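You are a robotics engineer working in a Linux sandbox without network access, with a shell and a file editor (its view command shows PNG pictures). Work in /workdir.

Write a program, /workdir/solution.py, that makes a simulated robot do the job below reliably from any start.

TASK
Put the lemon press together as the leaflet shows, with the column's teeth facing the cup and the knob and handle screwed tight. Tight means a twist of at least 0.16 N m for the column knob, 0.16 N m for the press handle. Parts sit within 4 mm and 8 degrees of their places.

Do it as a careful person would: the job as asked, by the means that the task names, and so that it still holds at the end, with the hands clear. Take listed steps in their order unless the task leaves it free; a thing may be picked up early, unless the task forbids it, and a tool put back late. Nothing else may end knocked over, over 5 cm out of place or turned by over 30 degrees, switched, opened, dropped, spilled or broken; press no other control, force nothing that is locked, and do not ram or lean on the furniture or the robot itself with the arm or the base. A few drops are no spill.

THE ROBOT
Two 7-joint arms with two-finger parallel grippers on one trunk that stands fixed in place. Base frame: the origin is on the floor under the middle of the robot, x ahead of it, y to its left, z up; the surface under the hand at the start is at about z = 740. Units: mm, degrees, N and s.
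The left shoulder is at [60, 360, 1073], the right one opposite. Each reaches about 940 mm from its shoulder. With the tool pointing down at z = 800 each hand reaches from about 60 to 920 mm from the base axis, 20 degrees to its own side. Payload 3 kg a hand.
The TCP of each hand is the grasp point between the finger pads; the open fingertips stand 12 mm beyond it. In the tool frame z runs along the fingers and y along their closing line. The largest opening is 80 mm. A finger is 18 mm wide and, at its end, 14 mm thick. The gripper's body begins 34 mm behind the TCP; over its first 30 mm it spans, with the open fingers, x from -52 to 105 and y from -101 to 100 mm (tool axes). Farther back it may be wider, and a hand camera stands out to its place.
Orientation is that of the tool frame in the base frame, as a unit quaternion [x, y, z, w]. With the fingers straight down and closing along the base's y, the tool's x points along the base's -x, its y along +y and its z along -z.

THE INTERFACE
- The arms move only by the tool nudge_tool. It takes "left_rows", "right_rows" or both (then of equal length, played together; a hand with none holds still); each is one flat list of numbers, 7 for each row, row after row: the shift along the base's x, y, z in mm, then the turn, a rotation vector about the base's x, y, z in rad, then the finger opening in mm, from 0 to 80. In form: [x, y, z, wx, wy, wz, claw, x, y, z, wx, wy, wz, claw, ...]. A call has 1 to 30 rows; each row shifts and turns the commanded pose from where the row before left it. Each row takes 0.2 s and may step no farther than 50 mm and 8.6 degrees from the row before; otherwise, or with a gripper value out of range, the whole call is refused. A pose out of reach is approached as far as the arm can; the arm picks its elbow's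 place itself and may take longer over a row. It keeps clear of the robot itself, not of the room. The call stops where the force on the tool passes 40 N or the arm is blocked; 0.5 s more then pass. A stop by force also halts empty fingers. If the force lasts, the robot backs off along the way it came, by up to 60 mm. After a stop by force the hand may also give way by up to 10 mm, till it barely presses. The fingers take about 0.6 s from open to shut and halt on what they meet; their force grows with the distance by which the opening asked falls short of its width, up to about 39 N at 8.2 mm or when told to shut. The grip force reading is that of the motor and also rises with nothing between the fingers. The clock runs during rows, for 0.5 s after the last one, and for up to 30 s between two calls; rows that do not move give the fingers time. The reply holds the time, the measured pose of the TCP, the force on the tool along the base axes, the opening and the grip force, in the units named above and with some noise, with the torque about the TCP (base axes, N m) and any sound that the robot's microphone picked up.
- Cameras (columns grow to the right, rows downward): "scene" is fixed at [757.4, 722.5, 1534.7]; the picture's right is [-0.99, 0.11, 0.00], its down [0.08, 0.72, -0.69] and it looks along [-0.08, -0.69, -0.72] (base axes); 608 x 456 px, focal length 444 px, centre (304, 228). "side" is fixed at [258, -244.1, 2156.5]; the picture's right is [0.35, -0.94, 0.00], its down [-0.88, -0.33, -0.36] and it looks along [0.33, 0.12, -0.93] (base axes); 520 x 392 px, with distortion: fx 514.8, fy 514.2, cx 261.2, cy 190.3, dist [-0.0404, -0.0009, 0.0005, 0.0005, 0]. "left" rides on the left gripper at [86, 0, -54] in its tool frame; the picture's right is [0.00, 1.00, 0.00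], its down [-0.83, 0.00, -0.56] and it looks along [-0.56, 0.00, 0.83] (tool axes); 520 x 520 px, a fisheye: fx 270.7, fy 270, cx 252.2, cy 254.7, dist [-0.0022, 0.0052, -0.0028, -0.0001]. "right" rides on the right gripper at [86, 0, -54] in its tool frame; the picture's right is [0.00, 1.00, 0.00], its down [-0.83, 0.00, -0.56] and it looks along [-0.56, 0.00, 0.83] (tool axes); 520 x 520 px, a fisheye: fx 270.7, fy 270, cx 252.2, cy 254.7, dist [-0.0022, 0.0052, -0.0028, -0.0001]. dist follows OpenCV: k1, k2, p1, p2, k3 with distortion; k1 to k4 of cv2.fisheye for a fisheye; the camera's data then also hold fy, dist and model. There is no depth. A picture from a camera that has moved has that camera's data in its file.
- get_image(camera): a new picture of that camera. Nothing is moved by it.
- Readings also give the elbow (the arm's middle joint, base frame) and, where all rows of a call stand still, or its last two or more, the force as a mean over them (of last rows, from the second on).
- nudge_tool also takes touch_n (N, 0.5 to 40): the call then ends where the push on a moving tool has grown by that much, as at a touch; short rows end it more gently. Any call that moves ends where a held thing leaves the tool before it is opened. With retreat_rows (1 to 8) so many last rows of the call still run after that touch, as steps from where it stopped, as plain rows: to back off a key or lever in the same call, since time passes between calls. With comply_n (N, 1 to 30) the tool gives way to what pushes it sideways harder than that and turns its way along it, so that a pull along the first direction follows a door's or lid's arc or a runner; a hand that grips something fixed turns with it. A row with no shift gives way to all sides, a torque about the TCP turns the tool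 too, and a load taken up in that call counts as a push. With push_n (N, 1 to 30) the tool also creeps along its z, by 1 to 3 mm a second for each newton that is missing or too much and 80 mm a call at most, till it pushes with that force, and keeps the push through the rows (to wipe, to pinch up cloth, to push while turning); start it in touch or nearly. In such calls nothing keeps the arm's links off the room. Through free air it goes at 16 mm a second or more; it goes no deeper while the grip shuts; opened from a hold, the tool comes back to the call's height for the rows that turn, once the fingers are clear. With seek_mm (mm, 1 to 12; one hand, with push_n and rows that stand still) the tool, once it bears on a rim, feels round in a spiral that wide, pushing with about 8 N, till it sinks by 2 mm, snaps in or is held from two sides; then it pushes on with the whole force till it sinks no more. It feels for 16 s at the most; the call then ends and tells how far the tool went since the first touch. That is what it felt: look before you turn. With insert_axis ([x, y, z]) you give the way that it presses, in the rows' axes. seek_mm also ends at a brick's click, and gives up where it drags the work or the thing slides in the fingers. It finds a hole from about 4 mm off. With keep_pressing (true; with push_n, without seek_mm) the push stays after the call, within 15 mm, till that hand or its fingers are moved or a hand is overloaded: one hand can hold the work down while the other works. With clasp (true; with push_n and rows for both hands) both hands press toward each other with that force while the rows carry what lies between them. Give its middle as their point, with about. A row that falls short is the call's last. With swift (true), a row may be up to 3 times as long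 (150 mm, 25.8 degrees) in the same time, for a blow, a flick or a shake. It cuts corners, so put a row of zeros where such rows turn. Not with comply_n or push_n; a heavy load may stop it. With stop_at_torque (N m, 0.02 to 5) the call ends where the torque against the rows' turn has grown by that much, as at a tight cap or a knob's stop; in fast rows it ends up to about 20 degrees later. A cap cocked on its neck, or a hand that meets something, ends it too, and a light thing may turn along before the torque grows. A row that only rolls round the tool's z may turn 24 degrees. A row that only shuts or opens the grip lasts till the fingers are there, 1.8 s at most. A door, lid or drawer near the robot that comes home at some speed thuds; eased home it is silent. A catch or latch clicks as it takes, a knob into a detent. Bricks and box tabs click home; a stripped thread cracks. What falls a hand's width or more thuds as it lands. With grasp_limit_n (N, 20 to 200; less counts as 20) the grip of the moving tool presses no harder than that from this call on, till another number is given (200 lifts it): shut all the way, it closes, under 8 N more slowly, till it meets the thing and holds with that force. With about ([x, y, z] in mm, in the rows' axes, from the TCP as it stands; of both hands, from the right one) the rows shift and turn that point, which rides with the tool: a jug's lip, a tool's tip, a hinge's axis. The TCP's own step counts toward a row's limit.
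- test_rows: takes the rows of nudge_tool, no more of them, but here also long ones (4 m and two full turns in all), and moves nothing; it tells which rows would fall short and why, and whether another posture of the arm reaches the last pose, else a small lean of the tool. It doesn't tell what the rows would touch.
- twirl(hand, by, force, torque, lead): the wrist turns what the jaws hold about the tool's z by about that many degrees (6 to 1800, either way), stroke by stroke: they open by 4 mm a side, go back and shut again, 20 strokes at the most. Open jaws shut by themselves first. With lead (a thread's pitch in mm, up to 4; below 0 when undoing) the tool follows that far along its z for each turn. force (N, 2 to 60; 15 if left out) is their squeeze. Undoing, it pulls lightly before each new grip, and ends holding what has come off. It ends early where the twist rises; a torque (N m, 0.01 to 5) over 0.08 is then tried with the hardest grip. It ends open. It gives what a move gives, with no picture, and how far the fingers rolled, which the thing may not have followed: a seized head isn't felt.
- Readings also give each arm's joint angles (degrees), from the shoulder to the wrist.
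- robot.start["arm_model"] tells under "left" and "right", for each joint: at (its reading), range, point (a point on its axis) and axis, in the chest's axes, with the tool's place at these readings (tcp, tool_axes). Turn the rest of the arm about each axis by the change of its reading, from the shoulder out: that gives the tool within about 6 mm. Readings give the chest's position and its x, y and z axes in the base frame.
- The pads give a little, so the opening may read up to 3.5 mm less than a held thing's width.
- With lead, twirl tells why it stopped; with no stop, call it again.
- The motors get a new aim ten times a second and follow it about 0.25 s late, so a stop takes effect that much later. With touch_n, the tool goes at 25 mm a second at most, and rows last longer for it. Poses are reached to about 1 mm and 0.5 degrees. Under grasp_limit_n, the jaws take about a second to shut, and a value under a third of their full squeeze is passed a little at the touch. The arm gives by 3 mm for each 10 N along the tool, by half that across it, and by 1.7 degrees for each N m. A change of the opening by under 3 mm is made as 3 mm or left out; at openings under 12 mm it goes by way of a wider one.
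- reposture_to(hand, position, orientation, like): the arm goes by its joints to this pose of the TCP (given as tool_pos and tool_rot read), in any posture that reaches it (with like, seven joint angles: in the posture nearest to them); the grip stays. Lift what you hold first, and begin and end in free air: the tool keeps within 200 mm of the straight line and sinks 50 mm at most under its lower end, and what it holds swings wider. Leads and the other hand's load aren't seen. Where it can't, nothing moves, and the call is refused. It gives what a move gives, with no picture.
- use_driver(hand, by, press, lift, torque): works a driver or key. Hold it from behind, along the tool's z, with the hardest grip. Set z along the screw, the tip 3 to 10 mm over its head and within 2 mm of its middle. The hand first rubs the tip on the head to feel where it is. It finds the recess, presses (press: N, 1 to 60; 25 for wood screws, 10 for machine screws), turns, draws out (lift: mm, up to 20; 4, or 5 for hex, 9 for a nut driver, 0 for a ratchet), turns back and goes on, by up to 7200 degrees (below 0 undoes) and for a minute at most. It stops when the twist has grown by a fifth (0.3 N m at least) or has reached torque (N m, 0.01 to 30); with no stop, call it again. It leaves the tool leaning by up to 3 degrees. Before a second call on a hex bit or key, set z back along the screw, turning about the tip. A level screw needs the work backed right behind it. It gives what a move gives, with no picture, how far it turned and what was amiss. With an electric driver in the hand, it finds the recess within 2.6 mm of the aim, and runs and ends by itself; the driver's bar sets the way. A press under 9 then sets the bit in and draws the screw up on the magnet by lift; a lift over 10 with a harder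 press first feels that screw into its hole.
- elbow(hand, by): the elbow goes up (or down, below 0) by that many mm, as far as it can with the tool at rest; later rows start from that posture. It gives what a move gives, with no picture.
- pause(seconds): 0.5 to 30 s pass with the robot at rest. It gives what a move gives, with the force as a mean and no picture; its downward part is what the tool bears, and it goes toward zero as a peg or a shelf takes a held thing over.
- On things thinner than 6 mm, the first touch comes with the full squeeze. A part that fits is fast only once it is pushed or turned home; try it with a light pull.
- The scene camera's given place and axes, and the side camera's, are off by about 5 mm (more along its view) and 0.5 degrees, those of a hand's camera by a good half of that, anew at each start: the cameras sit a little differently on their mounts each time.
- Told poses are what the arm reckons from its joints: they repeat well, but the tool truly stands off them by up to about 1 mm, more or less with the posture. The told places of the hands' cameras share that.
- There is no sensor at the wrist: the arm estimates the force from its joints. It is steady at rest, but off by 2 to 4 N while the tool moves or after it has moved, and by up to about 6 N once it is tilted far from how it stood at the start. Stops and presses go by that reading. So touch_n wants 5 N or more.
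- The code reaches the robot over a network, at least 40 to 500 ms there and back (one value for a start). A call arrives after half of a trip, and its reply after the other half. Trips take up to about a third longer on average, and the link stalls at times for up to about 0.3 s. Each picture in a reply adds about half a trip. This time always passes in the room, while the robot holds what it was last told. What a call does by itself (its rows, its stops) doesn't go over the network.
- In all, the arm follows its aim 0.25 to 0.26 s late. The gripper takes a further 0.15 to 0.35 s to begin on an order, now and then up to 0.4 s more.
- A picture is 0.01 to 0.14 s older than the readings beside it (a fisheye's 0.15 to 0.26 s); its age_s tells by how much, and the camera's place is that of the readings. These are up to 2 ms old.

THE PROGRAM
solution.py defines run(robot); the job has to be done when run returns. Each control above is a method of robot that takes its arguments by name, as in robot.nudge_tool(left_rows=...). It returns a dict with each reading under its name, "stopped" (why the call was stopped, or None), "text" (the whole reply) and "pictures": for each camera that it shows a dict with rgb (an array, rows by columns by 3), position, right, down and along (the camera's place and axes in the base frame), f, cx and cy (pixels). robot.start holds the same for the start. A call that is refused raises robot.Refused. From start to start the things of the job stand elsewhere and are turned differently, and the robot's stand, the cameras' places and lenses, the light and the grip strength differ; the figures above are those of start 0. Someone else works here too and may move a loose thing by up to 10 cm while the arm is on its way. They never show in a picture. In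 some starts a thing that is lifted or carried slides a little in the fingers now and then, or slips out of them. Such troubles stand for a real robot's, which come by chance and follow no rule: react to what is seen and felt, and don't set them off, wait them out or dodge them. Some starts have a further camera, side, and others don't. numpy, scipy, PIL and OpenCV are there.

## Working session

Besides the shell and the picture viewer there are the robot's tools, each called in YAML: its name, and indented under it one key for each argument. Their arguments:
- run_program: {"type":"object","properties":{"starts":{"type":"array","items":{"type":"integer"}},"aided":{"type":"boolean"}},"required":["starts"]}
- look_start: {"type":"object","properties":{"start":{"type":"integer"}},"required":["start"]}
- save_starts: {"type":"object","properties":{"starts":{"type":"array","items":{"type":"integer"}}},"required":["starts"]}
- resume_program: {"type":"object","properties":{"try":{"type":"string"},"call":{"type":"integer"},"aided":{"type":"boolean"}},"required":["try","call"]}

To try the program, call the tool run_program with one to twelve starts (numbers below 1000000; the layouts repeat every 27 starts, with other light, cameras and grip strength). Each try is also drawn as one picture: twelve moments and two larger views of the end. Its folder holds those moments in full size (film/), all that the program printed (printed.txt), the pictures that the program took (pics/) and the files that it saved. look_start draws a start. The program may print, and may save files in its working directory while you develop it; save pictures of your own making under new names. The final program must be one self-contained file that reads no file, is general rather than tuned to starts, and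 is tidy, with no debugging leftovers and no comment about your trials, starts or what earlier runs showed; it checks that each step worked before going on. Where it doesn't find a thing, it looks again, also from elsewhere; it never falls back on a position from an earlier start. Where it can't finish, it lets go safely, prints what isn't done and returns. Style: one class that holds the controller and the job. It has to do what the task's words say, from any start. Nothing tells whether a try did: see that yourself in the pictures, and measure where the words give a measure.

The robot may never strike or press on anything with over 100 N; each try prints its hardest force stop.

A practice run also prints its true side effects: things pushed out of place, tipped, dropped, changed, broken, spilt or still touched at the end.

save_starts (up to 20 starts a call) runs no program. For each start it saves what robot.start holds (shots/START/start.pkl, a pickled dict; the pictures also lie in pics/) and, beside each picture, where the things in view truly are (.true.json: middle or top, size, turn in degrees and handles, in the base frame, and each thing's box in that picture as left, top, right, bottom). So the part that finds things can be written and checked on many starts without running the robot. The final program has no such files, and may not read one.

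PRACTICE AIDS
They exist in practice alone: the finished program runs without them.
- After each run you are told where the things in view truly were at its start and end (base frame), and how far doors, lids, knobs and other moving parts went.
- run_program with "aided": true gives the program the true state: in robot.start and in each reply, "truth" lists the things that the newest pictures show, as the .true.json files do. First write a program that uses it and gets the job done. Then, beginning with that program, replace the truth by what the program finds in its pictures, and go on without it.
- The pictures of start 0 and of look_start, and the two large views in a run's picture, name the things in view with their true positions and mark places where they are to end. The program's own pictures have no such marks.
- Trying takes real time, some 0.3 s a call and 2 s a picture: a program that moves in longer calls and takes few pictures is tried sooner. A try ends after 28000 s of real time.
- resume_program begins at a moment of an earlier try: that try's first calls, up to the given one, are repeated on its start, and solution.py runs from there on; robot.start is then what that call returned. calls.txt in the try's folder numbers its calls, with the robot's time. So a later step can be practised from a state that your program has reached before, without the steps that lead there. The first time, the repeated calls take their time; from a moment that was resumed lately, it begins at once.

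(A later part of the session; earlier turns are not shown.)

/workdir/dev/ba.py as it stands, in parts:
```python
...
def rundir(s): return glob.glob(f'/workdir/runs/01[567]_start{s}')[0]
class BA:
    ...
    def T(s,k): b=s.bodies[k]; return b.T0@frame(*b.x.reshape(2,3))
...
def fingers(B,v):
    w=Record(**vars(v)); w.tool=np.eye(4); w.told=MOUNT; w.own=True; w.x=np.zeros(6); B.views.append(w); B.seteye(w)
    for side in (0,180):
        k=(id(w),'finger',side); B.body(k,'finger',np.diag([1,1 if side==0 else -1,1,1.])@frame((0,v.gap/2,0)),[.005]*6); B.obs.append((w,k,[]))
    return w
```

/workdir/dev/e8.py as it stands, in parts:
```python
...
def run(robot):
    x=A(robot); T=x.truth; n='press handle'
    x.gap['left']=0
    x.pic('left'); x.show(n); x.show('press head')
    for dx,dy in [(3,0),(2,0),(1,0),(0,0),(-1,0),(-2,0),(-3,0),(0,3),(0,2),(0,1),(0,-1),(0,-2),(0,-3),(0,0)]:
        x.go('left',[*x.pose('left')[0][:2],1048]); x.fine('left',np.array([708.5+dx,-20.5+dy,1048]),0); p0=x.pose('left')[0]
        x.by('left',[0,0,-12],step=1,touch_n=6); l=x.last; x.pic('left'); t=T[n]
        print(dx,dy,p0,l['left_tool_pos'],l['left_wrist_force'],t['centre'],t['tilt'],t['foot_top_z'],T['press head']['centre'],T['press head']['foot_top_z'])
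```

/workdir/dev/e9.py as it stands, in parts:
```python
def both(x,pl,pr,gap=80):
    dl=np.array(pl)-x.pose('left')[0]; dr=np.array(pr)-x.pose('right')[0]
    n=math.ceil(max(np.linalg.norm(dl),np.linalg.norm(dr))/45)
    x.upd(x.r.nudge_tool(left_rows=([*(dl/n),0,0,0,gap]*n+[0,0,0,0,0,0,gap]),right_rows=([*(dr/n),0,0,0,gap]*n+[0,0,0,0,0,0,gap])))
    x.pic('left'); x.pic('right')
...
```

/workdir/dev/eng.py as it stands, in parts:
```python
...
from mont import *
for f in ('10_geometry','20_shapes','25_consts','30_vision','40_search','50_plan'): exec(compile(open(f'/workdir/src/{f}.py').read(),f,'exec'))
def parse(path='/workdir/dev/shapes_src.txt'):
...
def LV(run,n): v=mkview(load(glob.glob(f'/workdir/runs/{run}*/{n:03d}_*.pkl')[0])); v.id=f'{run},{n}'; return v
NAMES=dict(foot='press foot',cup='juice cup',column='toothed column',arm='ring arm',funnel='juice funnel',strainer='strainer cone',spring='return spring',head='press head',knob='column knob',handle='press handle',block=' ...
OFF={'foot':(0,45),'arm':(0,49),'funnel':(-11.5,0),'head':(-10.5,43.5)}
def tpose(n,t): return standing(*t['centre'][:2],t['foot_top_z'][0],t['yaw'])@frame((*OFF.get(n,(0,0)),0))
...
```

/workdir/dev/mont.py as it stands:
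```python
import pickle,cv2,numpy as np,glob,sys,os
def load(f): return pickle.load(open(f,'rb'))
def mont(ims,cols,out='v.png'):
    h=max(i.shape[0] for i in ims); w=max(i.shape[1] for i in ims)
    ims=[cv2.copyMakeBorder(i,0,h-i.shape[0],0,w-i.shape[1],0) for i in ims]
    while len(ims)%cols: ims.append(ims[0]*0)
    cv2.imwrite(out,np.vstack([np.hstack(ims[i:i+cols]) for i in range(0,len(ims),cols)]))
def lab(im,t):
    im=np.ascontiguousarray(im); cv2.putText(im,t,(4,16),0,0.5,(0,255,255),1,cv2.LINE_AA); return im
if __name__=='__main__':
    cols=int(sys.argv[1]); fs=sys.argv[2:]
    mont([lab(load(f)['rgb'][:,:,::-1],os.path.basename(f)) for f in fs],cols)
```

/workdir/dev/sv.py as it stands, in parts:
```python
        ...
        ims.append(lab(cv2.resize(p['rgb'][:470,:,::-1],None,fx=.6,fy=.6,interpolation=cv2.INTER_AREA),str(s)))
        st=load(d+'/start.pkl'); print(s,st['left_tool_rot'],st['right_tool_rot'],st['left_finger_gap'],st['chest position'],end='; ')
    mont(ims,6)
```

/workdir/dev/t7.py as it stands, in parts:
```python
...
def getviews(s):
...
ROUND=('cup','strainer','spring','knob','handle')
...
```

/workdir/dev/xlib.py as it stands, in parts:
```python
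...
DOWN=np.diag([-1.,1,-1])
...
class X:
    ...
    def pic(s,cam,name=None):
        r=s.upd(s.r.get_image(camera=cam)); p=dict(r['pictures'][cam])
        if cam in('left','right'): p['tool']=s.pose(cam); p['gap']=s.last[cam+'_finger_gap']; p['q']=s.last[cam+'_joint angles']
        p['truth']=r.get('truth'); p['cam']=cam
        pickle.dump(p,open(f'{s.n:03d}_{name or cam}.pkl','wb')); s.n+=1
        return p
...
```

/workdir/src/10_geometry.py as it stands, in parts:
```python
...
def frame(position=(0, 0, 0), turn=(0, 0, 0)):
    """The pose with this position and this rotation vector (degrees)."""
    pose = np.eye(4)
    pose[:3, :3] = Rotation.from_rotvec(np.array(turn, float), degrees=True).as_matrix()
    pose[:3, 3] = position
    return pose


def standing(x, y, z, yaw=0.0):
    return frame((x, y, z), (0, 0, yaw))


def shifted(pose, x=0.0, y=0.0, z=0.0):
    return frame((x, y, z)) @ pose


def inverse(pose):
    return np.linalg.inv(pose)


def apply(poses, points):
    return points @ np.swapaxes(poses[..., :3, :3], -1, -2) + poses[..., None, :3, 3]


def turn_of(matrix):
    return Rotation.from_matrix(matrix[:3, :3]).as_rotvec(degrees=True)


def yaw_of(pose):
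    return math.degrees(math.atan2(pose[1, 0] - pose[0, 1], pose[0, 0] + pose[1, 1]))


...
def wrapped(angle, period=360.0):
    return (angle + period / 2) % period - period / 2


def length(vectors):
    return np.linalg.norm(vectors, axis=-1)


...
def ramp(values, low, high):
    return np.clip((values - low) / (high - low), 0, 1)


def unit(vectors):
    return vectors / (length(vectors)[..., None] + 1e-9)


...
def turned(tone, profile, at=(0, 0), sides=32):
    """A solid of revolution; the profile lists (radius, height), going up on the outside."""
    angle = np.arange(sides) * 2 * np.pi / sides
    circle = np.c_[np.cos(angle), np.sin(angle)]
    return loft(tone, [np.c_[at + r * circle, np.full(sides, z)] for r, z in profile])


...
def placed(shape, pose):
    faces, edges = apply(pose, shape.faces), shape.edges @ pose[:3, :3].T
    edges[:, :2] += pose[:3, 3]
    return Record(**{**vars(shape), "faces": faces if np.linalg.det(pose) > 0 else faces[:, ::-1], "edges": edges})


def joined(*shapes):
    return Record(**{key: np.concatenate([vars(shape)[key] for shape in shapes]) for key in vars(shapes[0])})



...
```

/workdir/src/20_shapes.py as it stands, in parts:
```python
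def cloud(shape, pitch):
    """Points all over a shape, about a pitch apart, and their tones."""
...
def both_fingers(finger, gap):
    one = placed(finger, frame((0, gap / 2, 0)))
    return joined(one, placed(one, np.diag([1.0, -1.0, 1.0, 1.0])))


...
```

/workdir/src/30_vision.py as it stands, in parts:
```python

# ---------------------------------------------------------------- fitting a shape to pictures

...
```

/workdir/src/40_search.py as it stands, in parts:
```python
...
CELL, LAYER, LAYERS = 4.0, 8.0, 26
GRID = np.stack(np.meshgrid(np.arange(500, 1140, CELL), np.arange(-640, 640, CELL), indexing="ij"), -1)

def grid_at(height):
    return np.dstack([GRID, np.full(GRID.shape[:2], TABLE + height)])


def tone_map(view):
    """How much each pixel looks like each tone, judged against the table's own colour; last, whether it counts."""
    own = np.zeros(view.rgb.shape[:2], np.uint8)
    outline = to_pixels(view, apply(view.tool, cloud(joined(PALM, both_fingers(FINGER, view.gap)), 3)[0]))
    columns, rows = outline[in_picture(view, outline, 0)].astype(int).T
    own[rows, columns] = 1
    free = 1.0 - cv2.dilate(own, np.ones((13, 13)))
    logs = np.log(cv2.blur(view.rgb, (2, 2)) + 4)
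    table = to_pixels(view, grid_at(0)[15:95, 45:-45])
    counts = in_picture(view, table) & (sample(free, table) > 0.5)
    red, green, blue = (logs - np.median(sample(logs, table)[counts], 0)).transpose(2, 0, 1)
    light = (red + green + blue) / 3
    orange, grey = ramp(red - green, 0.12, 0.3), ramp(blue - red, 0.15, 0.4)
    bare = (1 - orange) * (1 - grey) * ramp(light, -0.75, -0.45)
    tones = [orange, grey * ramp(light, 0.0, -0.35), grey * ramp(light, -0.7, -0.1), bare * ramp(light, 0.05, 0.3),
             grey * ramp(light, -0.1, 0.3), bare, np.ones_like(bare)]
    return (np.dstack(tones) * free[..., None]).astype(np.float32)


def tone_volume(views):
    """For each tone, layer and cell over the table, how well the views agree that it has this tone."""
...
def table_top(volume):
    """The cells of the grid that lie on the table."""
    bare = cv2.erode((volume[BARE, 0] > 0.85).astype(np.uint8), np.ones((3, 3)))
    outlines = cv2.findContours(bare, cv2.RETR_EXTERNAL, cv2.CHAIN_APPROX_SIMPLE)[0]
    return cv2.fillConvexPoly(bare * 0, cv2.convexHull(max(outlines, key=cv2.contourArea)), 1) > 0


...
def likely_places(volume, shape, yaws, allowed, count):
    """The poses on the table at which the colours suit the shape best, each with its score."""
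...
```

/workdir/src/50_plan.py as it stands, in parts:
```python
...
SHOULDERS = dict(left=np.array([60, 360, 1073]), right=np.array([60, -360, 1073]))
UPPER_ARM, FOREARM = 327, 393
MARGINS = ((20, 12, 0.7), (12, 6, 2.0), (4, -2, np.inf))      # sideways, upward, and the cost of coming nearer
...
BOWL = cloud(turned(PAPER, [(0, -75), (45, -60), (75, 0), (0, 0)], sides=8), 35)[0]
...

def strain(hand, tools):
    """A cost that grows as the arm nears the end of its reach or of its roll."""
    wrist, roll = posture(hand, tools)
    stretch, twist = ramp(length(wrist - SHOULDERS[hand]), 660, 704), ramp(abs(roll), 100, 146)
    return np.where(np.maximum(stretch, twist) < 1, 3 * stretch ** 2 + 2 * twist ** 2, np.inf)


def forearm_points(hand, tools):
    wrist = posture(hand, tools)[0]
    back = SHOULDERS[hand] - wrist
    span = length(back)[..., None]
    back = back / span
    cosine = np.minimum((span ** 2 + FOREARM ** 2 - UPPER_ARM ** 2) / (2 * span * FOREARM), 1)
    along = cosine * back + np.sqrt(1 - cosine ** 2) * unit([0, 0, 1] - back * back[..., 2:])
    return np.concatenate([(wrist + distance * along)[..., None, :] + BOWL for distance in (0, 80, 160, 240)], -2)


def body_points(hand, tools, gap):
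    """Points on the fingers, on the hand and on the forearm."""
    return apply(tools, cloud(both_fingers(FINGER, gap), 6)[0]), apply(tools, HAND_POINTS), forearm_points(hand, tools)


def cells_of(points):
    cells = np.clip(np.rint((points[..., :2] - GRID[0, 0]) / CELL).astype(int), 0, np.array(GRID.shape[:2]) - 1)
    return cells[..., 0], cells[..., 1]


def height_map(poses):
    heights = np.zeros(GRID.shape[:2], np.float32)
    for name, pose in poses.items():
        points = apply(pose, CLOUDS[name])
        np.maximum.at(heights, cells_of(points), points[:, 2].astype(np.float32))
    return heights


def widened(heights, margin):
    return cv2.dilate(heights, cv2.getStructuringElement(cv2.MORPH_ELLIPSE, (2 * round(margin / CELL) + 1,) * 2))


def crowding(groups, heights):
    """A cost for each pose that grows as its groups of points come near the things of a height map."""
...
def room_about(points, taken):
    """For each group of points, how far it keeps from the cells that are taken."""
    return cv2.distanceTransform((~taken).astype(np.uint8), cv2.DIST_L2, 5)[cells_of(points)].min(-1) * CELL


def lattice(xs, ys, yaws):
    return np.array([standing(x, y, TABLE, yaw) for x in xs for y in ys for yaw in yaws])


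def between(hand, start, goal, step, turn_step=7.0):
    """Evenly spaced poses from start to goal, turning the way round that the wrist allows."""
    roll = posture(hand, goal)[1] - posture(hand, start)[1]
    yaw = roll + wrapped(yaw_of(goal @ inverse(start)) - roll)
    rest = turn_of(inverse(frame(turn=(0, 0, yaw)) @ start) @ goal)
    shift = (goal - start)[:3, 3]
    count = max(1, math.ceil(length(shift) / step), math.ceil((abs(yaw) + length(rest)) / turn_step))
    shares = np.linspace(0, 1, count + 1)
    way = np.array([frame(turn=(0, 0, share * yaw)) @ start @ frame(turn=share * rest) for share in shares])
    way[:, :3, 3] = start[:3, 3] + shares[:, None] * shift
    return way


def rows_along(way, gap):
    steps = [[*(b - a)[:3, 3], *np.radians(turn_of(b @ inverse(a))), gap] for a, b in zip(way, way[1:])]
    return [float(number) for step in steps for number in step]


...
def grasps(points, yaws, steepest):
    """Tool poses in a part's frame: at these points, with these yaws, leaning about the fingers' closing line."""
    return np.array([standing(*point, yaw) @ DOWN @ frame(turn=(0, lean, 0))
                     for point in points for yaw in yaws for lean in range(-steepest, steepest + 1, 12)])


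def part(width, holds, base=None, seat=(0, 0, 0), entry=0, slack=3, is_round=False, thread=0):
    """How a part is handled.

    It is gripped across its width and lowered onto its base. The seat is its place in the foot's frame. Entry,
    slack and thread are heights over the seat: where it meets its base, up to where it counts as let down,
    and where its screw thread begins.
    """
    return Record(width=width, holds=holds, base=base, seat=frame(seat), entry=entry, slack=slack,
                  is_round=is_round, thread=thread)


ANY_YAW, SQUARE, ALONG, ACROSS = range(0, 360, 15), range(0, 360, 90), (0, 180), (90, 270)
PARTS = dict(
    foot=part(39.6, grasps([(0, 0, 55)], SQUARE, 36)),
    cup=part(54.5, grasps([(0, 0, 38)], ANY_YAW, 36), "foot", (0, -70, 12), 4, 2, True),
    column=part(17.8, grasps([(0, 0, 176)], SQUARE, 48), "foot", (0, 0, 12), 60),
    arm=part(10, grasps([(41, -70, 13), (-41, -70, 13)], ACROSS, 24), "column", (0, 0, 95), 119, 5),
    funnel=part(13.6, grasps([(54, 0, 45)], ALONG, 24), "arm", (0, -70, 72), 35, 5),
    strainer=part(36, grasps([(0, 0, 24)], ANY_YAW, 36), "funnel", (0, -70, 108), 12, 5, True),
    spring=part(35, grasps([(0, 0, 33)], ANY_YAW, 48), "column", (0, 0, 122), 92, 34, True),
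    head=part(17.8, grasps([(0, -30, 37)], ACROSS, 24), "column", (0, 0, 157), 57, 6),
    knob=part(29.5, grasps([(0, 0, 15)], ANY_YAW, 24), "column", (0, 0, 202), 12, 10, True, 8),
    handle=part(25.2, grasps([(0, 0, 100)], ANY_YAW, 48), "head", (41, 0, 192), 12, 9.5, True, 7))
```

View /workdir/v.png

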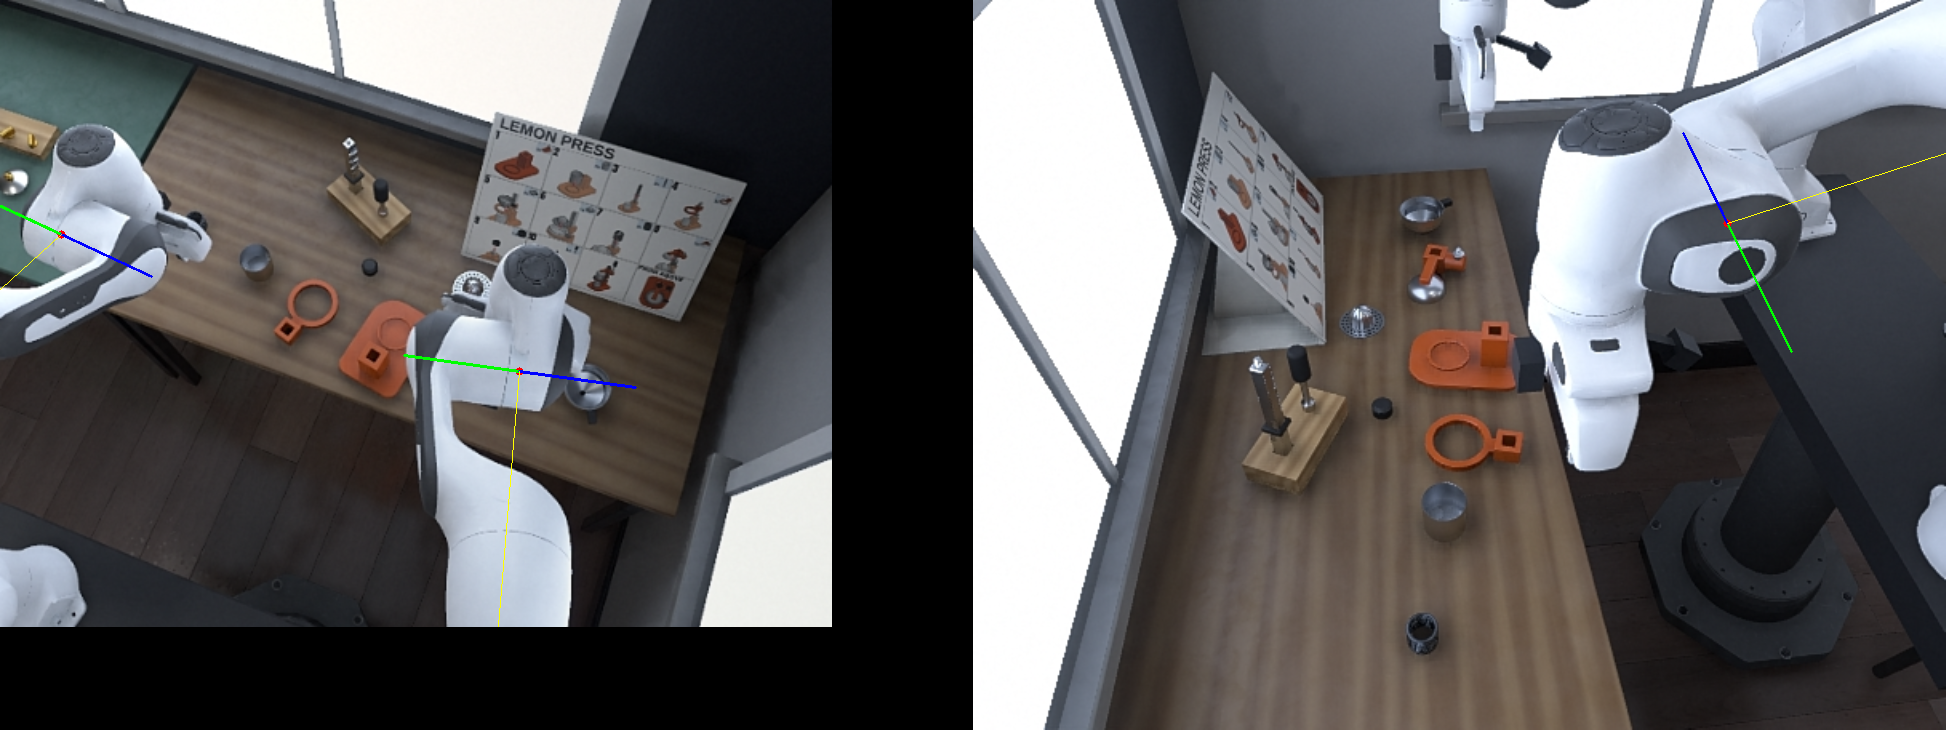

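```bash
cd /workdir && python3 - <<'EOF'
t=open('src/40_search.py').read()
t=t.replace("np.arange(500, 1140, CELL), np.arange(-640, 640, CELL)","np.arange(500, 1120, CELL), np.arange(-660, 700, CELL)")
t=t.replace("grid_at(0)[15:95, 45:-45]","grid_at(0)[15:95, 50:-50]")
open('src/40_search.py','w').write(t)
t=open('src/50_plan.py').read()
a=t.index('BOWL ='); b=t.index('def strain')
t=t[:a]+'''BOWL = cloud(turned(PAPER, [(0, -56), (32, -46), (50, -26), (56, 0), (0, 0)], sides=12), 24)[0]


def posture(hand, tools):
    """With the elbow up: the wrist's centre, the way from there to the elbow, and the roll from mid-range."""
    axis = tools[..., :3, 2]
    flange = tools[..., :3, 3] - 207 * axis
    forearm = SHOULDERS[hand] - flange
    for _ in range(2):
        back = unit(forearm - axis * dot(forearm, axis)[..., None])
        wrist = flange + 88 * back
        span = length(SHOULDERS[hand] - wrist)[..., None]
        line = (SHOULDERS[hand] - wrist) / span
        cosine = np.minimum((span ** 2 + FOREARM ** 2 - UPPER_ARM ** 2) / (2 * span * FOREARM), 1)
        forearm = cosine * line + np.sqrt(1 - cosine ** 2) * unit([0, 0, 1] - line * line[..., 2:])
    roll = np.degrees(np.arctan2(dot(back, tools[..., :3, 1]), dot(back, tools[..., :3, 0])))
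    return Record(wrist=wrist, span=span[..., 0], forearm=forearm, roll=wrapped(roll + 45 * SIDE[hand]))


'''+t[b:]
a=t.index('    wrist, roll = posture'); b=t.index('def body_points')
t=t[:a]+'''    arm = posture(hand, tools)
    stretch, twist = ramp(arm.span, 660, 704), ramp(abs(arm.roll), 100, 146)
    return np.where(np.maximum(stretch, twist) < 1, 3 * stretch ** 2 + 2 * twist ** 2, np.inf)


def forearm_points(hand, tools):
    """The underside of the wrist and the forearm, which bulge towards the robot's middle."""
    arm = posture(hand, tools)
    inward = SIDE[hand] * unit(np.cross(arm.forearm, tools[..., :3, 2]))
    return np.concatenate([(arm.wrist + back * arm.forearm + aside * inward)[..., None, :] + BOWL
                           for back, aside in ((0, 0), (0, 72), (80, 70), (160, 45), (240, 0))], -2)


'''+t[b:]
t=t.replace("UPPER_ARM, FOREARM = 327, 393","SIDE = dict(left=1, right=-1)\nUPPER_ARM, FOREARM = 327, 393")
t=t.replace("posture(hand, goal)[1] - posture(hand, start)[1]","posture(hand, goal).roll - posture(hand, start).roll")
t=t.replace("grasps([(0, 0, 38)], ANY_YAW, 36)","grasps([(0, 0, 40)], ANY_YAW, 48)")
t=t.replace('''def part(width, holds, base=None, seat=(0, 0, 0), entry=0, slack=3, is_round=False, thread=0):''','''def part(width, holds, base=None, seat=(0, 0, 0), entry=0, slack=3, is_round=False, let_go=0):''')
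t=t.replace('''    It is gripped across its width and lowered onto its base. The seat is its place in the foot's frame. Entry,
    slack and thread are heights over the seat: where it meets its base, up to where it counts as let down,
    and where its screw thread begins.
    """
    return Record(width=width, holds=holds, base=base, seat=frame(seat), entry=entry, slack=slack,
                  is_round=is_round, thread=thread)''','''    It is gripped across its width and lowered onto its base. The seat is its place in the foot's frame. Entry and
    let_go are heights over the seat: where it meets its base, and where the hand is done lowering it, within slack.
    """
    return Record(width=width, opening=min(80, width + 22), holds=holds, base=base, seat=frame(seat), entry=entry,
                  slack=slack, is_round=is_round, let_go=let_go)''')
t=t.replace('(0, 0, 122), 92, 34, True)','(0, 0, 122), 92, 8, True, 30)').replace('(0, 0, 202), 12, 10, True, 8)','(0, 0, 202), 12, 2, True, 8)').replace('(41, 0, 192), 12, 9.5, True, 7))','(41, 0, 192), 12, 2.5, True, 7))\nSCREWED = ("knob", "handle")')
open('src/50_plan.py','w').write(t)
EOF
cat > src/60_job.py <<'EOF'

# ---------------------------------------------------------------- the controller and the job

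SEARCH_ORDER = ("leaflet", "foot", "block", "arm", "head", "strainer", "funnel", "cup", "spring", "knob")
STATIONS = dict(left=((560, 290, 80), (640, 470, 20), (790, 280, 50), (660, 90, 80)),
                right=((560, -250, 80), (640, -360, 20), (770, -260, 50), (660, -60, 80)))
GOOD_MATCH = 0.5


class LemonPressJob:
    def __init__(self, robot):
        self.robot = robot
        self.readings = dict(robot.start)
        self.gaps = dict.fromkeys(HANDS, 80.0)
        self.mounts = {}                                        # each hand's camera in its tool frame
        self.table = np.ones(GRID.shape[:2], bool)
        self.poses = {}                                         # the things that are found and not held
        self.riders = dict(block=dict(IN_BLOCK), foot={})       # what these two carry, in their own frames
        self.held = None

    # ------------------------------------------------------------ moving

    def call(self, control, **arguments):
        reply = getattr(self.robot, control)(**arguments)
        self.readings.update(reply)
        return reply["stopped"]

    def tool(self, hand):
        turn = Rotation.from_quat(self.readings[hand + "_tool_rot"]).as_rotvec(degrees=True)
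        return frame(self.readings[hand + "_tool_pos"], turn)

    def move(self, hand, goal, step=40.0, turn_step=7.0, **options):
        """Goes straight to the goal. Returns why the arm was stopped, or None."""
        for _ in range(6):
            way = [*between(hand, self.tool(hand), goal, step, turn_step), goal]
            stopped = self.call("nudge_tool", **{hand + "_rows": rows_along(way[:31], self.gaps[hand])}, **options)
            if stopped or len(way) <= 31:
                break
        return stopped

    def settle(self, hand, goal):
        for _ in range(4):
            error = inverse(goal) @ self.tool(hand)
            if length(error[:3, 3]) < 0.4 and length(turn_of(error)) < 0.25 or self.move(hand, goal, 10):
                break

    def set_gap(self, hand, gap):
        self.gaps[hand] = min(gap, 80.0)
        self.call("nudge_tool", **{hand + "_rows": [0.0] * 6 + [self.gaps[hand]]})

    def obstacles(self, poses):
        """The height map of these things, with a wall beyond the table's ends and back."""
        within = np.logical_or.accumulate(self.table[::-1])[::-1]
        return np.maximum(height_map(poses), np.where(within, 0, TABLE + 200)).astype(np.float32)

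    def clear_level(self, hand, goal):
        """The height at which the tool, with what it holds, gets over everything on its way to the goal."""
        way = between(hand, self.tool(hand), goal, 12, 6)
        way[:, 2, 3] = way[:, 2, 3].max()
        groups = list(body_points(hand, way, self.readings[hand + "_finger_gap"]))
        if self.held:
            groups.append(apply(way @ self.held.pose, CLOUDS[self.held.name][::3]))
        limit = np.maximum(widened(self.obstacles(self.poses), 16), TABLE) + 14
        return way[0, 2, 3] + max(0, *((limit[cells_of(points)] - points[..., 2]).max() for points in groups))

    def travel(self, hand, goal, stay_up=False):
        """Goes up, across and down to the goal. Returns whether it got there unhindered."""
        level = self.clear_level(hand, goal)
        step = 40 if not self.held else 12 if self.held.name == "foot" else 25
        legs = [shifted(pose, z=level - pose[2, 3]) for pose in (self.tool(hand), goal)] + [goal] * (not stay_up)
        for leg in legs:
            error = inverse(leg) @ self.tool(hand)
            if length(error[:3, 3]) + length(turn_of(error)) > 2 and self.move(hand, leg, step):
                return False
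        return True

    def park(self, hand):
        self.travel(hand, standing(460, 340 * SIDE[hand] + 30, TABLE + 340) @ DOWN)

    def reaches(self, hand, poses):
        """Whether the robot reckons that the tool gets through these poses, in this order."""
        poses = [self.tool(hand), *poses]
        way = [poses[0]] + [pose for a, b in zip(poses, poses[1:]) for pose in between(hand, a, b, 300, 45)[1:]]
        return "fall short" not in self.robot.test_rows(**{hand + "_rows": rows_along(way[:31], 80)})["text"]

    # ------------------------------------------------------------ seeing

    def look(self, hand):
        self.call("get_image", camera=hand)
        picture, tool = self.readings["pictures"][hand], self.tool(hand)
        return Record(rgb=picture["rgb"].astype(np.float32), hand=hand, tool=tool, dist=list(picture["dist"]),
                      gap=self.readings[hand + "_finger_gap"], eye=tool @ self.mounts.get(hand, CAMERA_MOUNT),
                      focal=np.array([picture["f"], picture["fy"]]), centre=np.array([picture["cx"], picture["cy"]]))

    def look_about(self, hand, pose):
        """Views from either side of a pose, as low as is safe."""
        views = []
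        for side in (-50, 50):
            if self.travel(hand, pose @ frame((0, side, 0)), stay_up=True):
                views.append(self.look(hand))
        return views

    def calibrate(self, hand, views):
        """Finds how the camera sits on its mount, from where it sees its own fingers."""
        sights = [(Record(**{**vars(view), "eye": CAMERA_MOUNT}), both_fingers(FINGER_LINES, view.gap), [])
                  for view in views]
        result = fit(sights, CAMERA_MOUNT, (1.9, 1.9, 4.5, 0.2, 0.2, 0.2), 20)
        if result.match < GOOD_MATCH:
            raise RuntimeError(f"the {hand} camera does not see its fingers")
        self.mounts[hand] = inverse(result.motion) @ CAMERA_MOUNT
        for view in views:
            view.eye = view.tool @ self.mounts[hand]

    def blockers(self, view, name):
        """The triangles that may hide a thing in a view: the hand, what it holds, and the other things."""
        faces = [apply(view.tool, joined(PALM, both_fingers(FINGER, view.gap)).faces)]
        if self.held and self.held.name != name:
            faces.append(apply(view.tool @ self.held.pose, SHAPES[self.held.name].faces))
        skipped = (name, *self.riders.get(name, ())) if name not in self.poses else (name,)
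        return faces + [apply(pose, SHAPES[other].faces) for other, pose in self.poses.items() if other not in skipped]

    def with_riders(self, name):
        riders = self.riders.get(name, {})
        return joined(SHAPES[name], *(placed(SHAPES[rider], pose) for rider, pose in riders.items()))

    def put(self, name, pose):
        self.poses[name] = pose
        for base, riders in self.riders.items():
            if name == base:
                self.poses.update({rider: pose @ relative for rider, relative in riders.items()})
            elif name in riders:
                riders[name] = inverse(self.poses[base]) @ pose

    def forget(self, name):
        """Drops what is known of a thing's place, and of the place of what it stands in."""
        name = next((base for base, riders in self.riders.items() if name in riders), name)
        for each in (name, *self.riders.get(name, ())):
            self.poses.pop(each, None)

    def measure(self, name, shape, pose, views, spread, reach):
        """Fits a shape to views. The spread is the doubt sideways, upward, in tilt and in yaw."""
        sideways, upward, tilt, yaw = spread
        if name in PARTS and PARTS[name].is_round:
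            yaw = 0.01
        sights = [(view, placed(shape, pose), self.blockers(view, name)) for view in views]
        result = fit(sights, pose, (sideways, sideways, upward, tilt, tilt, yaw), reach)
        result.pose = result.motion @ pose
        return result

    def locate(self, name, views, spread, reach=12):
        """Corrects the pose of a thing. Returns whether the views show it about where it was thought to be."""
        result = self.measure(name, SHAPES[name], self.poses[name], views, spread, reach)
        if result.match >= GOOD_MATCH:
            self.put(name, result.pose)
        return result.match >= GOOD_MATCH

    def locate_held(self, views):
        """Corrects the pose of the held part in the hand. Returns whether it is still there."""
        held = self.held
        sights = []
        for view in views:
            blockers = [apply(inverse(view.tool), faces) for faces in self.blockers(view, held.name)]
            in_tool = Record(**{**vars(view), "eye": self.mounts[held.hand]})
            sights.append((in_tool, placed(SHAPES[held.name], held.pose), blockers))
        results = [fit(sights, np.eye(4), spread, reach)
                   for spread, reach in (((0.8, 0.5, 0.8, 0.6, 1.5, 0.8), 8), ((3, 1, 4, 1, 6, 1.5), 30))]
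        result = results[int(results[1].match > results[0].match + 0.04)]
        if result.match >= GOOD_MATCH - 0.1:
            held.pose = result.motion @ held.pose
        return self.still_holds()

    def still_holds(self):
        return self.readings[self.held.hand + "_finger_gap"] > 0.6 * PARTS[self.held.name].width

    def search(self, name, volume, views):
        """Looks all over the table for a thing, by colour first and then by its edges."""
        shape = self.with_riders(name)
        free = widened((height_map(self.poses) > 0) | ~self.table * np.float32(1), 10) == 0
        yaws = np.zeros(1) if name in PARTS and PARTS[name].is_round else np.arange(0, 360, 8.0)
        if name == "leaflet":
            free, yaws = free | True, np.arange(-135, -44, 3.0)
        results = []
        for _, pose in likely_places(volume, LIDDED.get(name, shape), yaws, free, 6):
            near = sorted(views, key=lambda view: length(view.eye[:2, 3] + [80, 0] - pose[:2, 3]))[:4]
            pose = self.measure(name, shape, pose, near, (8, 0.1, 0.01, 7), 20).pose
            results.append(self.measure(name, shape, pose, near, (2, 0.3, 0.01, 2), 6))
        best = max(results, key=lambda result: result.match)
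        if best.match >= GOOD_MATCH:
            self.put(name, best.pose)

    def survey(self):
        """Looks over the table with both hands, from new places each round, till everything is found."""
        for shift in ((0, 0), (-50, 40), (10, -45)):
            views = []
            for hand, other in (HANDS, HANDS[::-1]):
                self.park(other)
                for x, y, gap in STATIONS[hand]:
                    self.gaps[hand] = gap
                    self.travel(hand, shifted(standing(x, y, TABLE + 300), *shift) @ DOWN, stay_up=True)
                    views.append(self.look(hand))
                if hand not in self.mounts:
                    self.calibrate(hand, [view for view in views if view.hand == hand])
            volume = tone_volume(views)
            self.table = table_top(volume)
            for name in SEARCH_ORDER:
                if name in self.poses and name not in self.riders["foot"]:
                    near = sorted(views, key=lambda view: length(view.eye[:2, 3] - self.poses[name][:2, 3]))[:4]
                    if not self.locate(name, near, (2, 0.3, 0.01, 2), 6):
                        self.forget(name)
            for name in SEARCH_ORDER:
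                if name not in self.poses and name not in self.riders["foot"]:
                    self.search(name, volume, views)
            missing = [name for name in SHAPES if name not in self.poses]
            if not missing:
                return
        raise RuntimeError("not found: " + ", ".join(missing))

    # ------------------------------------------------------------ planning

    def grasp_costs(self, name, hand, poses, upright=False):
        """The best ways for a hand to take a part from among these things, and what each costs."""
        spec = PARTS[name]
        lean = np.degrees(np.arccos(-spec.holds[:, 2, 2]))
        picks = poses[name] @ spec.holds
        cost = lean / 20 + strain(hand, picks) + strain(hand, shifted(picks, z=70)) / 2
        usable = np.flatnonzero(np.isfinite(cost) & ((lean < 1) | (not upright)))
        groups = body_points(hand, picks[usable], spec.opening)
        cost = cost[usable] + crowding(groups, self.obstacles({n: pose for n, pose in poses.items() if n != name}))
        cost[np.isinf(crowding(groups[1:], height_map({name: poses[name]})))] = np.inf
        best = np.argsort(cost)[:min(30, np.isfinite(cost).sum())]
        return spec.holds[usable[best]], cost[best]

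    def plans(self, name, goals, poses, prices=0.0, rise=40, upright=False):
        """Ways to bring a part to one of the goals with one grasp, cheapest first."""
        heights = self.obstacles({other: pose for other, pose in poses.items() if other != name})
        plans = []
        for hand in HANDS:
            holds, cost = self.grasp_costs(name, hand, poses, upright)
            puts = goals[:, None] @ holds
            rolling = abs(posture(hand, puts).roll - posture(hand, poses[name] @ holds).roll) / 300
            cost = cost + np.reshape(prices, (-1, 1)) + rolling + reach_cost(hand, puts, rise)
            best = np.unravel_index(np.argsort(cost, None)[:min(500, np.isfinite(cost).sum())], cost.shape)
            cost = cost[best] + crowding(body_points(hand, puts[best], PARTS[name].width + 8), heights)
            plans += [Record(name=name, hand=hand, goal=goals[i], hold=holds[j], cost=total)
                      for i, j, total in zip(*best, cost) if np.isfinite(total)]
        return sorted(plans, key=lambda plan: plan.cost)

    def seating_plans(self, name, poses):
        spec = PARTS[name]
        goals = seat_on(name, poses) @ spins(name, 15)
        return self.plans(name, goals, poses, rise=spec.entry - spec.let_go + 15, upright=name in SCREWED)

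    def feasible(self, plans):
        """The first of the plans that the robot's own reckoning agrees with."""
        for plan in plans[:40:2]:
            pick, put = self.poses[plan.name] @ plan.hold, plan.goal @ plan.hold
            level = max(pick[2, 3], put[2, 3]) + 60
            over = [shifted(pose, z=level - pose[2, 3]) for pose in (pick, put)]
            if self.reaches(plan.hand, [over[0], pick, *over, put]):
                return plan
        return None

    def site_cost(self, site, in_the_way):
        """What it would cost to bring the foot to a site and to build the press there."""
        poses = {name: pose for name, pose in self.poses.items() if name not in in_the_way}
        cost = 0.0
        if length(site - poses["foot"]).max() > 0:
            cost = min([plan.cost / 2 for plan in self.plans("foot", site[None], poses)[:1]] + [np.inf])
        poses["foot"] = site
        for name in list(PARTS)[1:]:
            if name in poses:
                cost += min([plan.cost for plan in self.seating_plans(name, poses)[:1]] + [DETOUR[name]])
            poses[name] = site @ PARTS[name].seat
        return cost

    def choose_site(self):
        """Where both hands can best work on the foot, and which parts are in its way there."""
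        foot = self.poses["foot"]
        sites = np.concatenate([[foot], lattice(range(590, 800, 22), range(-154, 199, 22), range(0, 360, 20))])
        outlines = apply(sites, FOOTPRINT)
        loose = [name for name in PARTS if name != "foot" and name not in self.riders["block"]]
        fixed = height_map({name: pose for name, pose in self.poses.items() if name not in ("foot", *loose)})
        crossed = np.array([room_about(outlines, height_map({name: self.poses[name]}) > 0) < 14 for name in loose]).T
        crossed[0] = False
        price = 1 + length(outlines - outlines[0]).mean(1) / 60 + 5 * crossed.sum(1)
        price[room_about(outlines, (fixed > 0) | ~self.table) < 12] = np.inf
        price[0] = 0
        rough = price.copy()
        for name, spec in list(PARTS.items())[1:]:
            goals = (sites @ spec.seat)[:, None] @ spins(name, 90)
            cheapest = np.full(len(sites), DETOUR[name])
            for hand in HANDS:
                holds, cost = self.grasp_costs(name, hand, self.poses, name in SCREWED)
                cost = cost[:8] + reach_cost(hand, goals[:, :, None] @ holds[:8], spec.entry + 15)
                cheapest = np.minimum(cheapest, cost.min((1, 2), initial=np.inf))
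            rough += cheapest + (name in SCREWED) * np.minimum(*(
                reach_cost(hand, goals @ spec.holds[len(spec.holds) // 48], 30).min(1) for hand in HANDS))
        options = []
        for index in [0, *np.argsort(rough)[:14]]:
            in_the_way = list(itertools.compress(loose, crossed[index]))
            if np.isfinite(rough[index]):
                options.append((price[index] + self.site_cost(sites[index], in_the_way), index, in_the_way))
        cost, index, in_the_way = min(options)
        return sites[index], in_the_way
EOF
python3 - <<'EOF'
t=open('/workdir/src/50_plan.py').read()
t=t.replace('''def forearm_points(''','''def reach_cost(hand, tools, rise):
    return strain(hand, tools) / 2 + strain(hand, shifted(tools, z=rise))


def forearm_points(''')
t+='''DETOUR = {**dict.fromkeys(PARTS, 9.0), "column": 40.0}      # the cost of setting a part down on the way
FOOTPRINT = cloud(box(ORANGE, -60, 60, -130, 40, 0, 1), 14)[0]


def spins(name, pitch):
    """The turns about its own axis that leave a part as it is."""
    return np.array([standing(0, 0, 0, yaw) for yaw in range(0, 360 if PARTS[name].is_round else 1, pitch)])


def seat_on(name, poses):
    """Where the hand lets go of a part, going by the pose of its base."""
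    spec = PARTS[name]
    return poses[spec.base] @ inverse(PARTS[spec.base].seat) @ spec.seat @ frame((0, 0, spec.let_go))
'''
open('/workdir/src/50_plan.py','w').write(t)
EOF
cd dev; sed -i "s/'50_plan')/'50_plan','60_job')/" eng.py
cat > t9.py <<'EOF'
from t7 import *
def offline(s):
    st=pickle.load(open(rundir(s)+'/start.pkl','rb')); J=LemonPressJob(Record(start=st)); V,T=getviews(s)
    vol=tone_volume(V); J.table=table_top(vol); out=[]; om=J.measure; log=[]
    def meas(*a):
        r=om(*a); log.append(r); return r
    J.measure=meas
    for n in SEARCH_ORDER:
        log.clear(); J.search(n,vol,V)
        if n not in J.poses: out.append(f'{n[:4]} NONE {max(r.match for r in log[1::2]):.2f}'); continue
        p=J.poses[n]; tp=tpose(n,T[NAMES[n]]) if NAMES[n] in T else p
        wrong=[r.match for r in log[1::2] if length(r.pose[:2,3]-p[:2,3])>6 or abs(wrapped(yaw_of(r.pose)-yaw_of(p)))>8]
        e=length(p[:2,3]-tp[:2,3]); a=0 if n in ROUND else abs(wrapped(yaw_of(p)-yaw_of(tp)))
        out.append(f'{n[:4]} {100*max(r.match for r in log[1::2]):.0f}/{100*max(wrong+[0]):.0f}'+(f' ERR{e:.0f},{a:.0f}' if e>2.5 or a>2.5 else ''))
    del J.measure
    return J,out
if __name__=='__main__':
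    for s in map(int,sys.argv[1:]):
        t0=time.time(); J,out=offline(s); print(s,f'{time.time()-t0:.0f}s','|'.join(out),flush=True)
        pickle.dump((J.poses,J.table),open(f'/tmp/world{s}.pkl','wb'))
EOF
export OMP_NUM_THREADS=1 OPENBLAS_NUM_THREADS=1; time python3 t9.py 0 12
```

```text
Traceback (most recent call last):
  File "/workdir/dev/t9.py", line 19, in <module>
    t0=time.time(); J,out=offline(s); print(s,f'{time.time()-t0:.0f}s','|'.join(out),flush=True)
                          ~~~~~~~^^^
  File "/workdir/dev/t9.py", line 9, in offline
    log.clear(); J.search(n,vol,V)
                 ~~~~~~~~^^^^^^^^^
  File "60_job", line 178, in search
TypeError: ufunc 'bitwise_or' not supported for the input types, and the inputs could not be safely coerced to any supported types according to the casting rule ''safe''

real	0m4.074s
user	0m3.742s
sys	0m0.273s
```

```bash
cd /workdir && python3 - <<'EOF'
t=open('src/60_job.py').read()
t=t.replace("free = widened((height_map(self.poses) > 0) | ~self.table * np.float32(1), 10) == 0","free = widened(height_map(self.poses) + ~self.table, 10) == 0")
open('src/60_job.py','w').write(t)
EOF
cd dev; export OMP_NUM_THREADS=1 OPENBLAS_NUM_THREADS=1; (python3 t9.py $(seq 0 13) > /tmp/a.txt 2>&1 & python3 t9.py $(seq 14 26) > /tmp/b.txt 2>&1; wait); cat /tmp/a.txt /tmp/b.txt
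```

```text
0 18s leaf 64/57|foot 75/37|bloc 81/52|arm 83/66|head 78/34|stra 83/45|funn 78/71|cup 81/35|spri 73/29|knob 96/32
1 14s leaf 65/65|foot 62/40|bloc 74/51|arm 74/57|head 74/34|stra 82/39|funn 81/35|cup 73/21|spri 61/39 ERR3,0|knob 94/38
2 16s leaf 72/56 ERR3,0|foot 69/38|bloc 80/56|arm 84/68|head 77/40|stra 83/46|funn 78/71|cup 84/34|spri 71/32|knob 96/70
3 17s leaf 64/49 ERR3,1|foot 71/42|bloc 76/25|arm 82/69|head 77/36|stra 75/42|funn 74/32|cup 75/34|spri 67/39|knob 94/50
4 16s leaf 68/62|foot 65/38|bloc 79/22|arm 84/69|head 70/37|stra 80/43|funn 73/40|cup 82/21|spri 63/36|knob 88/49
5 16s leaf 73/71 ERR4,0|foot 67/49|bloc 75/35|arm 81/66|head 78/33|stra 83/40|funn 80/33|cup 77/33|spri 67/36|knob 95/69
6 19s leaf 65/56|foot 68/36|bloc 74/46|arm 85/71|head 61/39|stra 76/39|funn 65/34|cup 76/33|spri 69/29|knob 83/34
7 17s leaf 64/56 ERR4,0|foot 63/32 ERR3,0|bloc 79/45|arm 85/68|head 72/31|stra 85/35|funn 72/34|cup 81/33 ERR3,0|spri 69/32 ERR3,0|knob 91/59
8 19s leaf 72/61|foot 65/39|bloc 71/49|arm 74/62|head 75/35|stra 84/40|funn 77/35|cup 78/36|spri 66/30|knob 92/38
9 23s leaf 67/55|foot 68/39|bloc 82/59|arm 84/69|head 74/33|stra 83/40|funn 69/62|cup 76/32|spri 71/32|knob 92/64
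10 20s leaf 66/48|foot 67/36|bloc 77/32|arm 81/67|head 66/32 ERR3,1|stra 69/42|funn 71/36|cup 79/27|spri 63/38|knob 92/49
11 14s leaf 73/57|foot 68/42|bloc 82/54|arm 88/71|head 75/42|stra 80/45|funn 76/68|cup 85/38|spri 70/38|knob 91/41
12 17s leaf 70/66 ERR6,0|foot 62/30|bloc 75/53|arm 82/66|head 72/36|stra 68/40|funn 73/38|cup NONE 0.34|spri 66/28|knob 82/36
13 21s leaf 64/49|foot 62/38|bloc 75/54|arm 80/62|head 74/33|stra 75/42|funn 76/36|cup 79/29 ERR3,0|spri 64/36|knob 89/35
14 23s leaf 61/42 ERR3,0|foot 69/40|bloc 80/40|arm 86/73|head 78/38|stra 83/39|funn 74/68|cup 85/30|spri 72/48|knob 92/34
15 15s leaf 67/52|foot 67/38|bloc 78/30|arm 83/66|head 73/39|stra 77/44|funn 79/37|cup 83/27|spri 71/35|knob 90/75
16 18s leaf 67/54 ERR4,0|foot 60/38|bloc 69/47 ERR3,0|arm 74/60|head 67/34 ERR3,0|stra 55/40 ERR4,0|funn 67/34 ERR4,1|cup 73/32|spri 63/30|knob 80/76 ERR3,0
17 17s leaf 68/53|foot 67/38|bloc 78/54|arm 83/67|head 70/33 ERR3,1|stra 85/41|funn 73/39|cup 78/33|spri 66/27 ERR3,0|knob 93/48
18 16s leaf 67/52|foot 75/45|bloc 82/43|arm 87/70|head 75/38|stra 86/39|funn 79/71|cup 85/29|spri 68/47|knob 93/55
19 15s leaf 71/55 ERR4,0|foot 67/37|bloc 77/37|arm 84/69|head 81/39|stra 78/40|funn 75/36|cup 83/33|spri 69/37|knob 91/71
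20 18s leaf 66/52 ERR3,0|foot 72/52|bloc 76/48|arm 81/65|head 75/35|stra 83/40|funn 73/67|cup 75/34|spri 65/37|knob 94/37
21 18s leaf 69/55|foot 60/32|bloc 80/56|arm 79/66|head 70/33|stra 78/40|funn 67/42|cup 78/37|spri 58/31|knob 85/37
22 20s leaf 67/48|foot 78/47|bloc 83/47|arm 86/69|head 74/38|stra 82/42|funn 78/44|cup 77/36|spri 73/40|knob 91/35
23 17s leaf 65/50|foot 68/41|bloc 67/36|arm 85/66|head 75/43 ERR3,0|stra 84/40|funn 76/69|cup 85/28|spri 69/31|knob 91/40
24 14s leaf 69/53 ERR5,0|foot 65/46|bloc 68/39|arm 82/65|head 76/38|stra 78/41|funn 76/70|cup 74/23|spri 63/33|knob 96/34
25 14s leaf 70/56|foot 63/42|bloc 83/28|arm 78/73|head 72/38|stra 82/41|funn 78/39|cup 81/34|spri 70/36|knob 90/62
26 20s leaf 67/48|foot 73/44|bloc 78/56|arm 82/68|head 77/34|stra 80/39|funn 78/30|cup 79/22|spri 65/35|knob 94/70
```

```bash
cd /workdir/dev; cat > t10.py <<'EOF'
from t9 import *
for s in (12,7):
    V,T=getviews(s); vol=tone_volume(V); poses,table=pickle.load(open(f'/tmp/world{s}.pkl','rb'))
    for n in ('cup','spring','knob'): poses.pop(n,None)
    free = widened(height_map(poses) + ~table, 10) == 0
    print([(round(float(a),2),*p[:2,3].astype(int).tolist()) for a,p in likely_places(vol,LIDDED['cup'],np.zeros(1),free,12)], T['juice cup']['centre'])
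    if s==12: mont([cv2.resize(i.astype(np.uint8),None,fx=3,fy=3) for i in (np.dstack([vol[STEEL,6],vol[DARK,6],free*.3])*255,np.dstack([vol[BARE,6],vol[BARE,0],vol[BARE,0]])*255)],1,'/workdir/v.png')
EOF
python3 t10.py
```

```text
[(0.74, 880, -164), (0.73, 880, -264), (0.72, 920, 528), (0.72, 880, -188), (0.7, 880, -140), (0.7, 880, -100), (0.7, 892, 208), (0.7, 880, -364), (0.69, 880, -212), (0.69, 944, 528), (0.69, 880, -236), (0.68, 880, -288)] [893.0, 206.0, 766.0]
[(0.73, 916, 528), (0.73, 872, -184), (0.7, 872, -160), (0.7, 872, -208), (0.7, 936, 308), (0.7, 940, 540), (0.69, 892, 524), (0.68, 872, -128), (0.68, 648, -584), (0.68, 672, -584), (0.67, 872, -104), (0.67, 872, -292)] [933.0, 304.0, 766.0]
```

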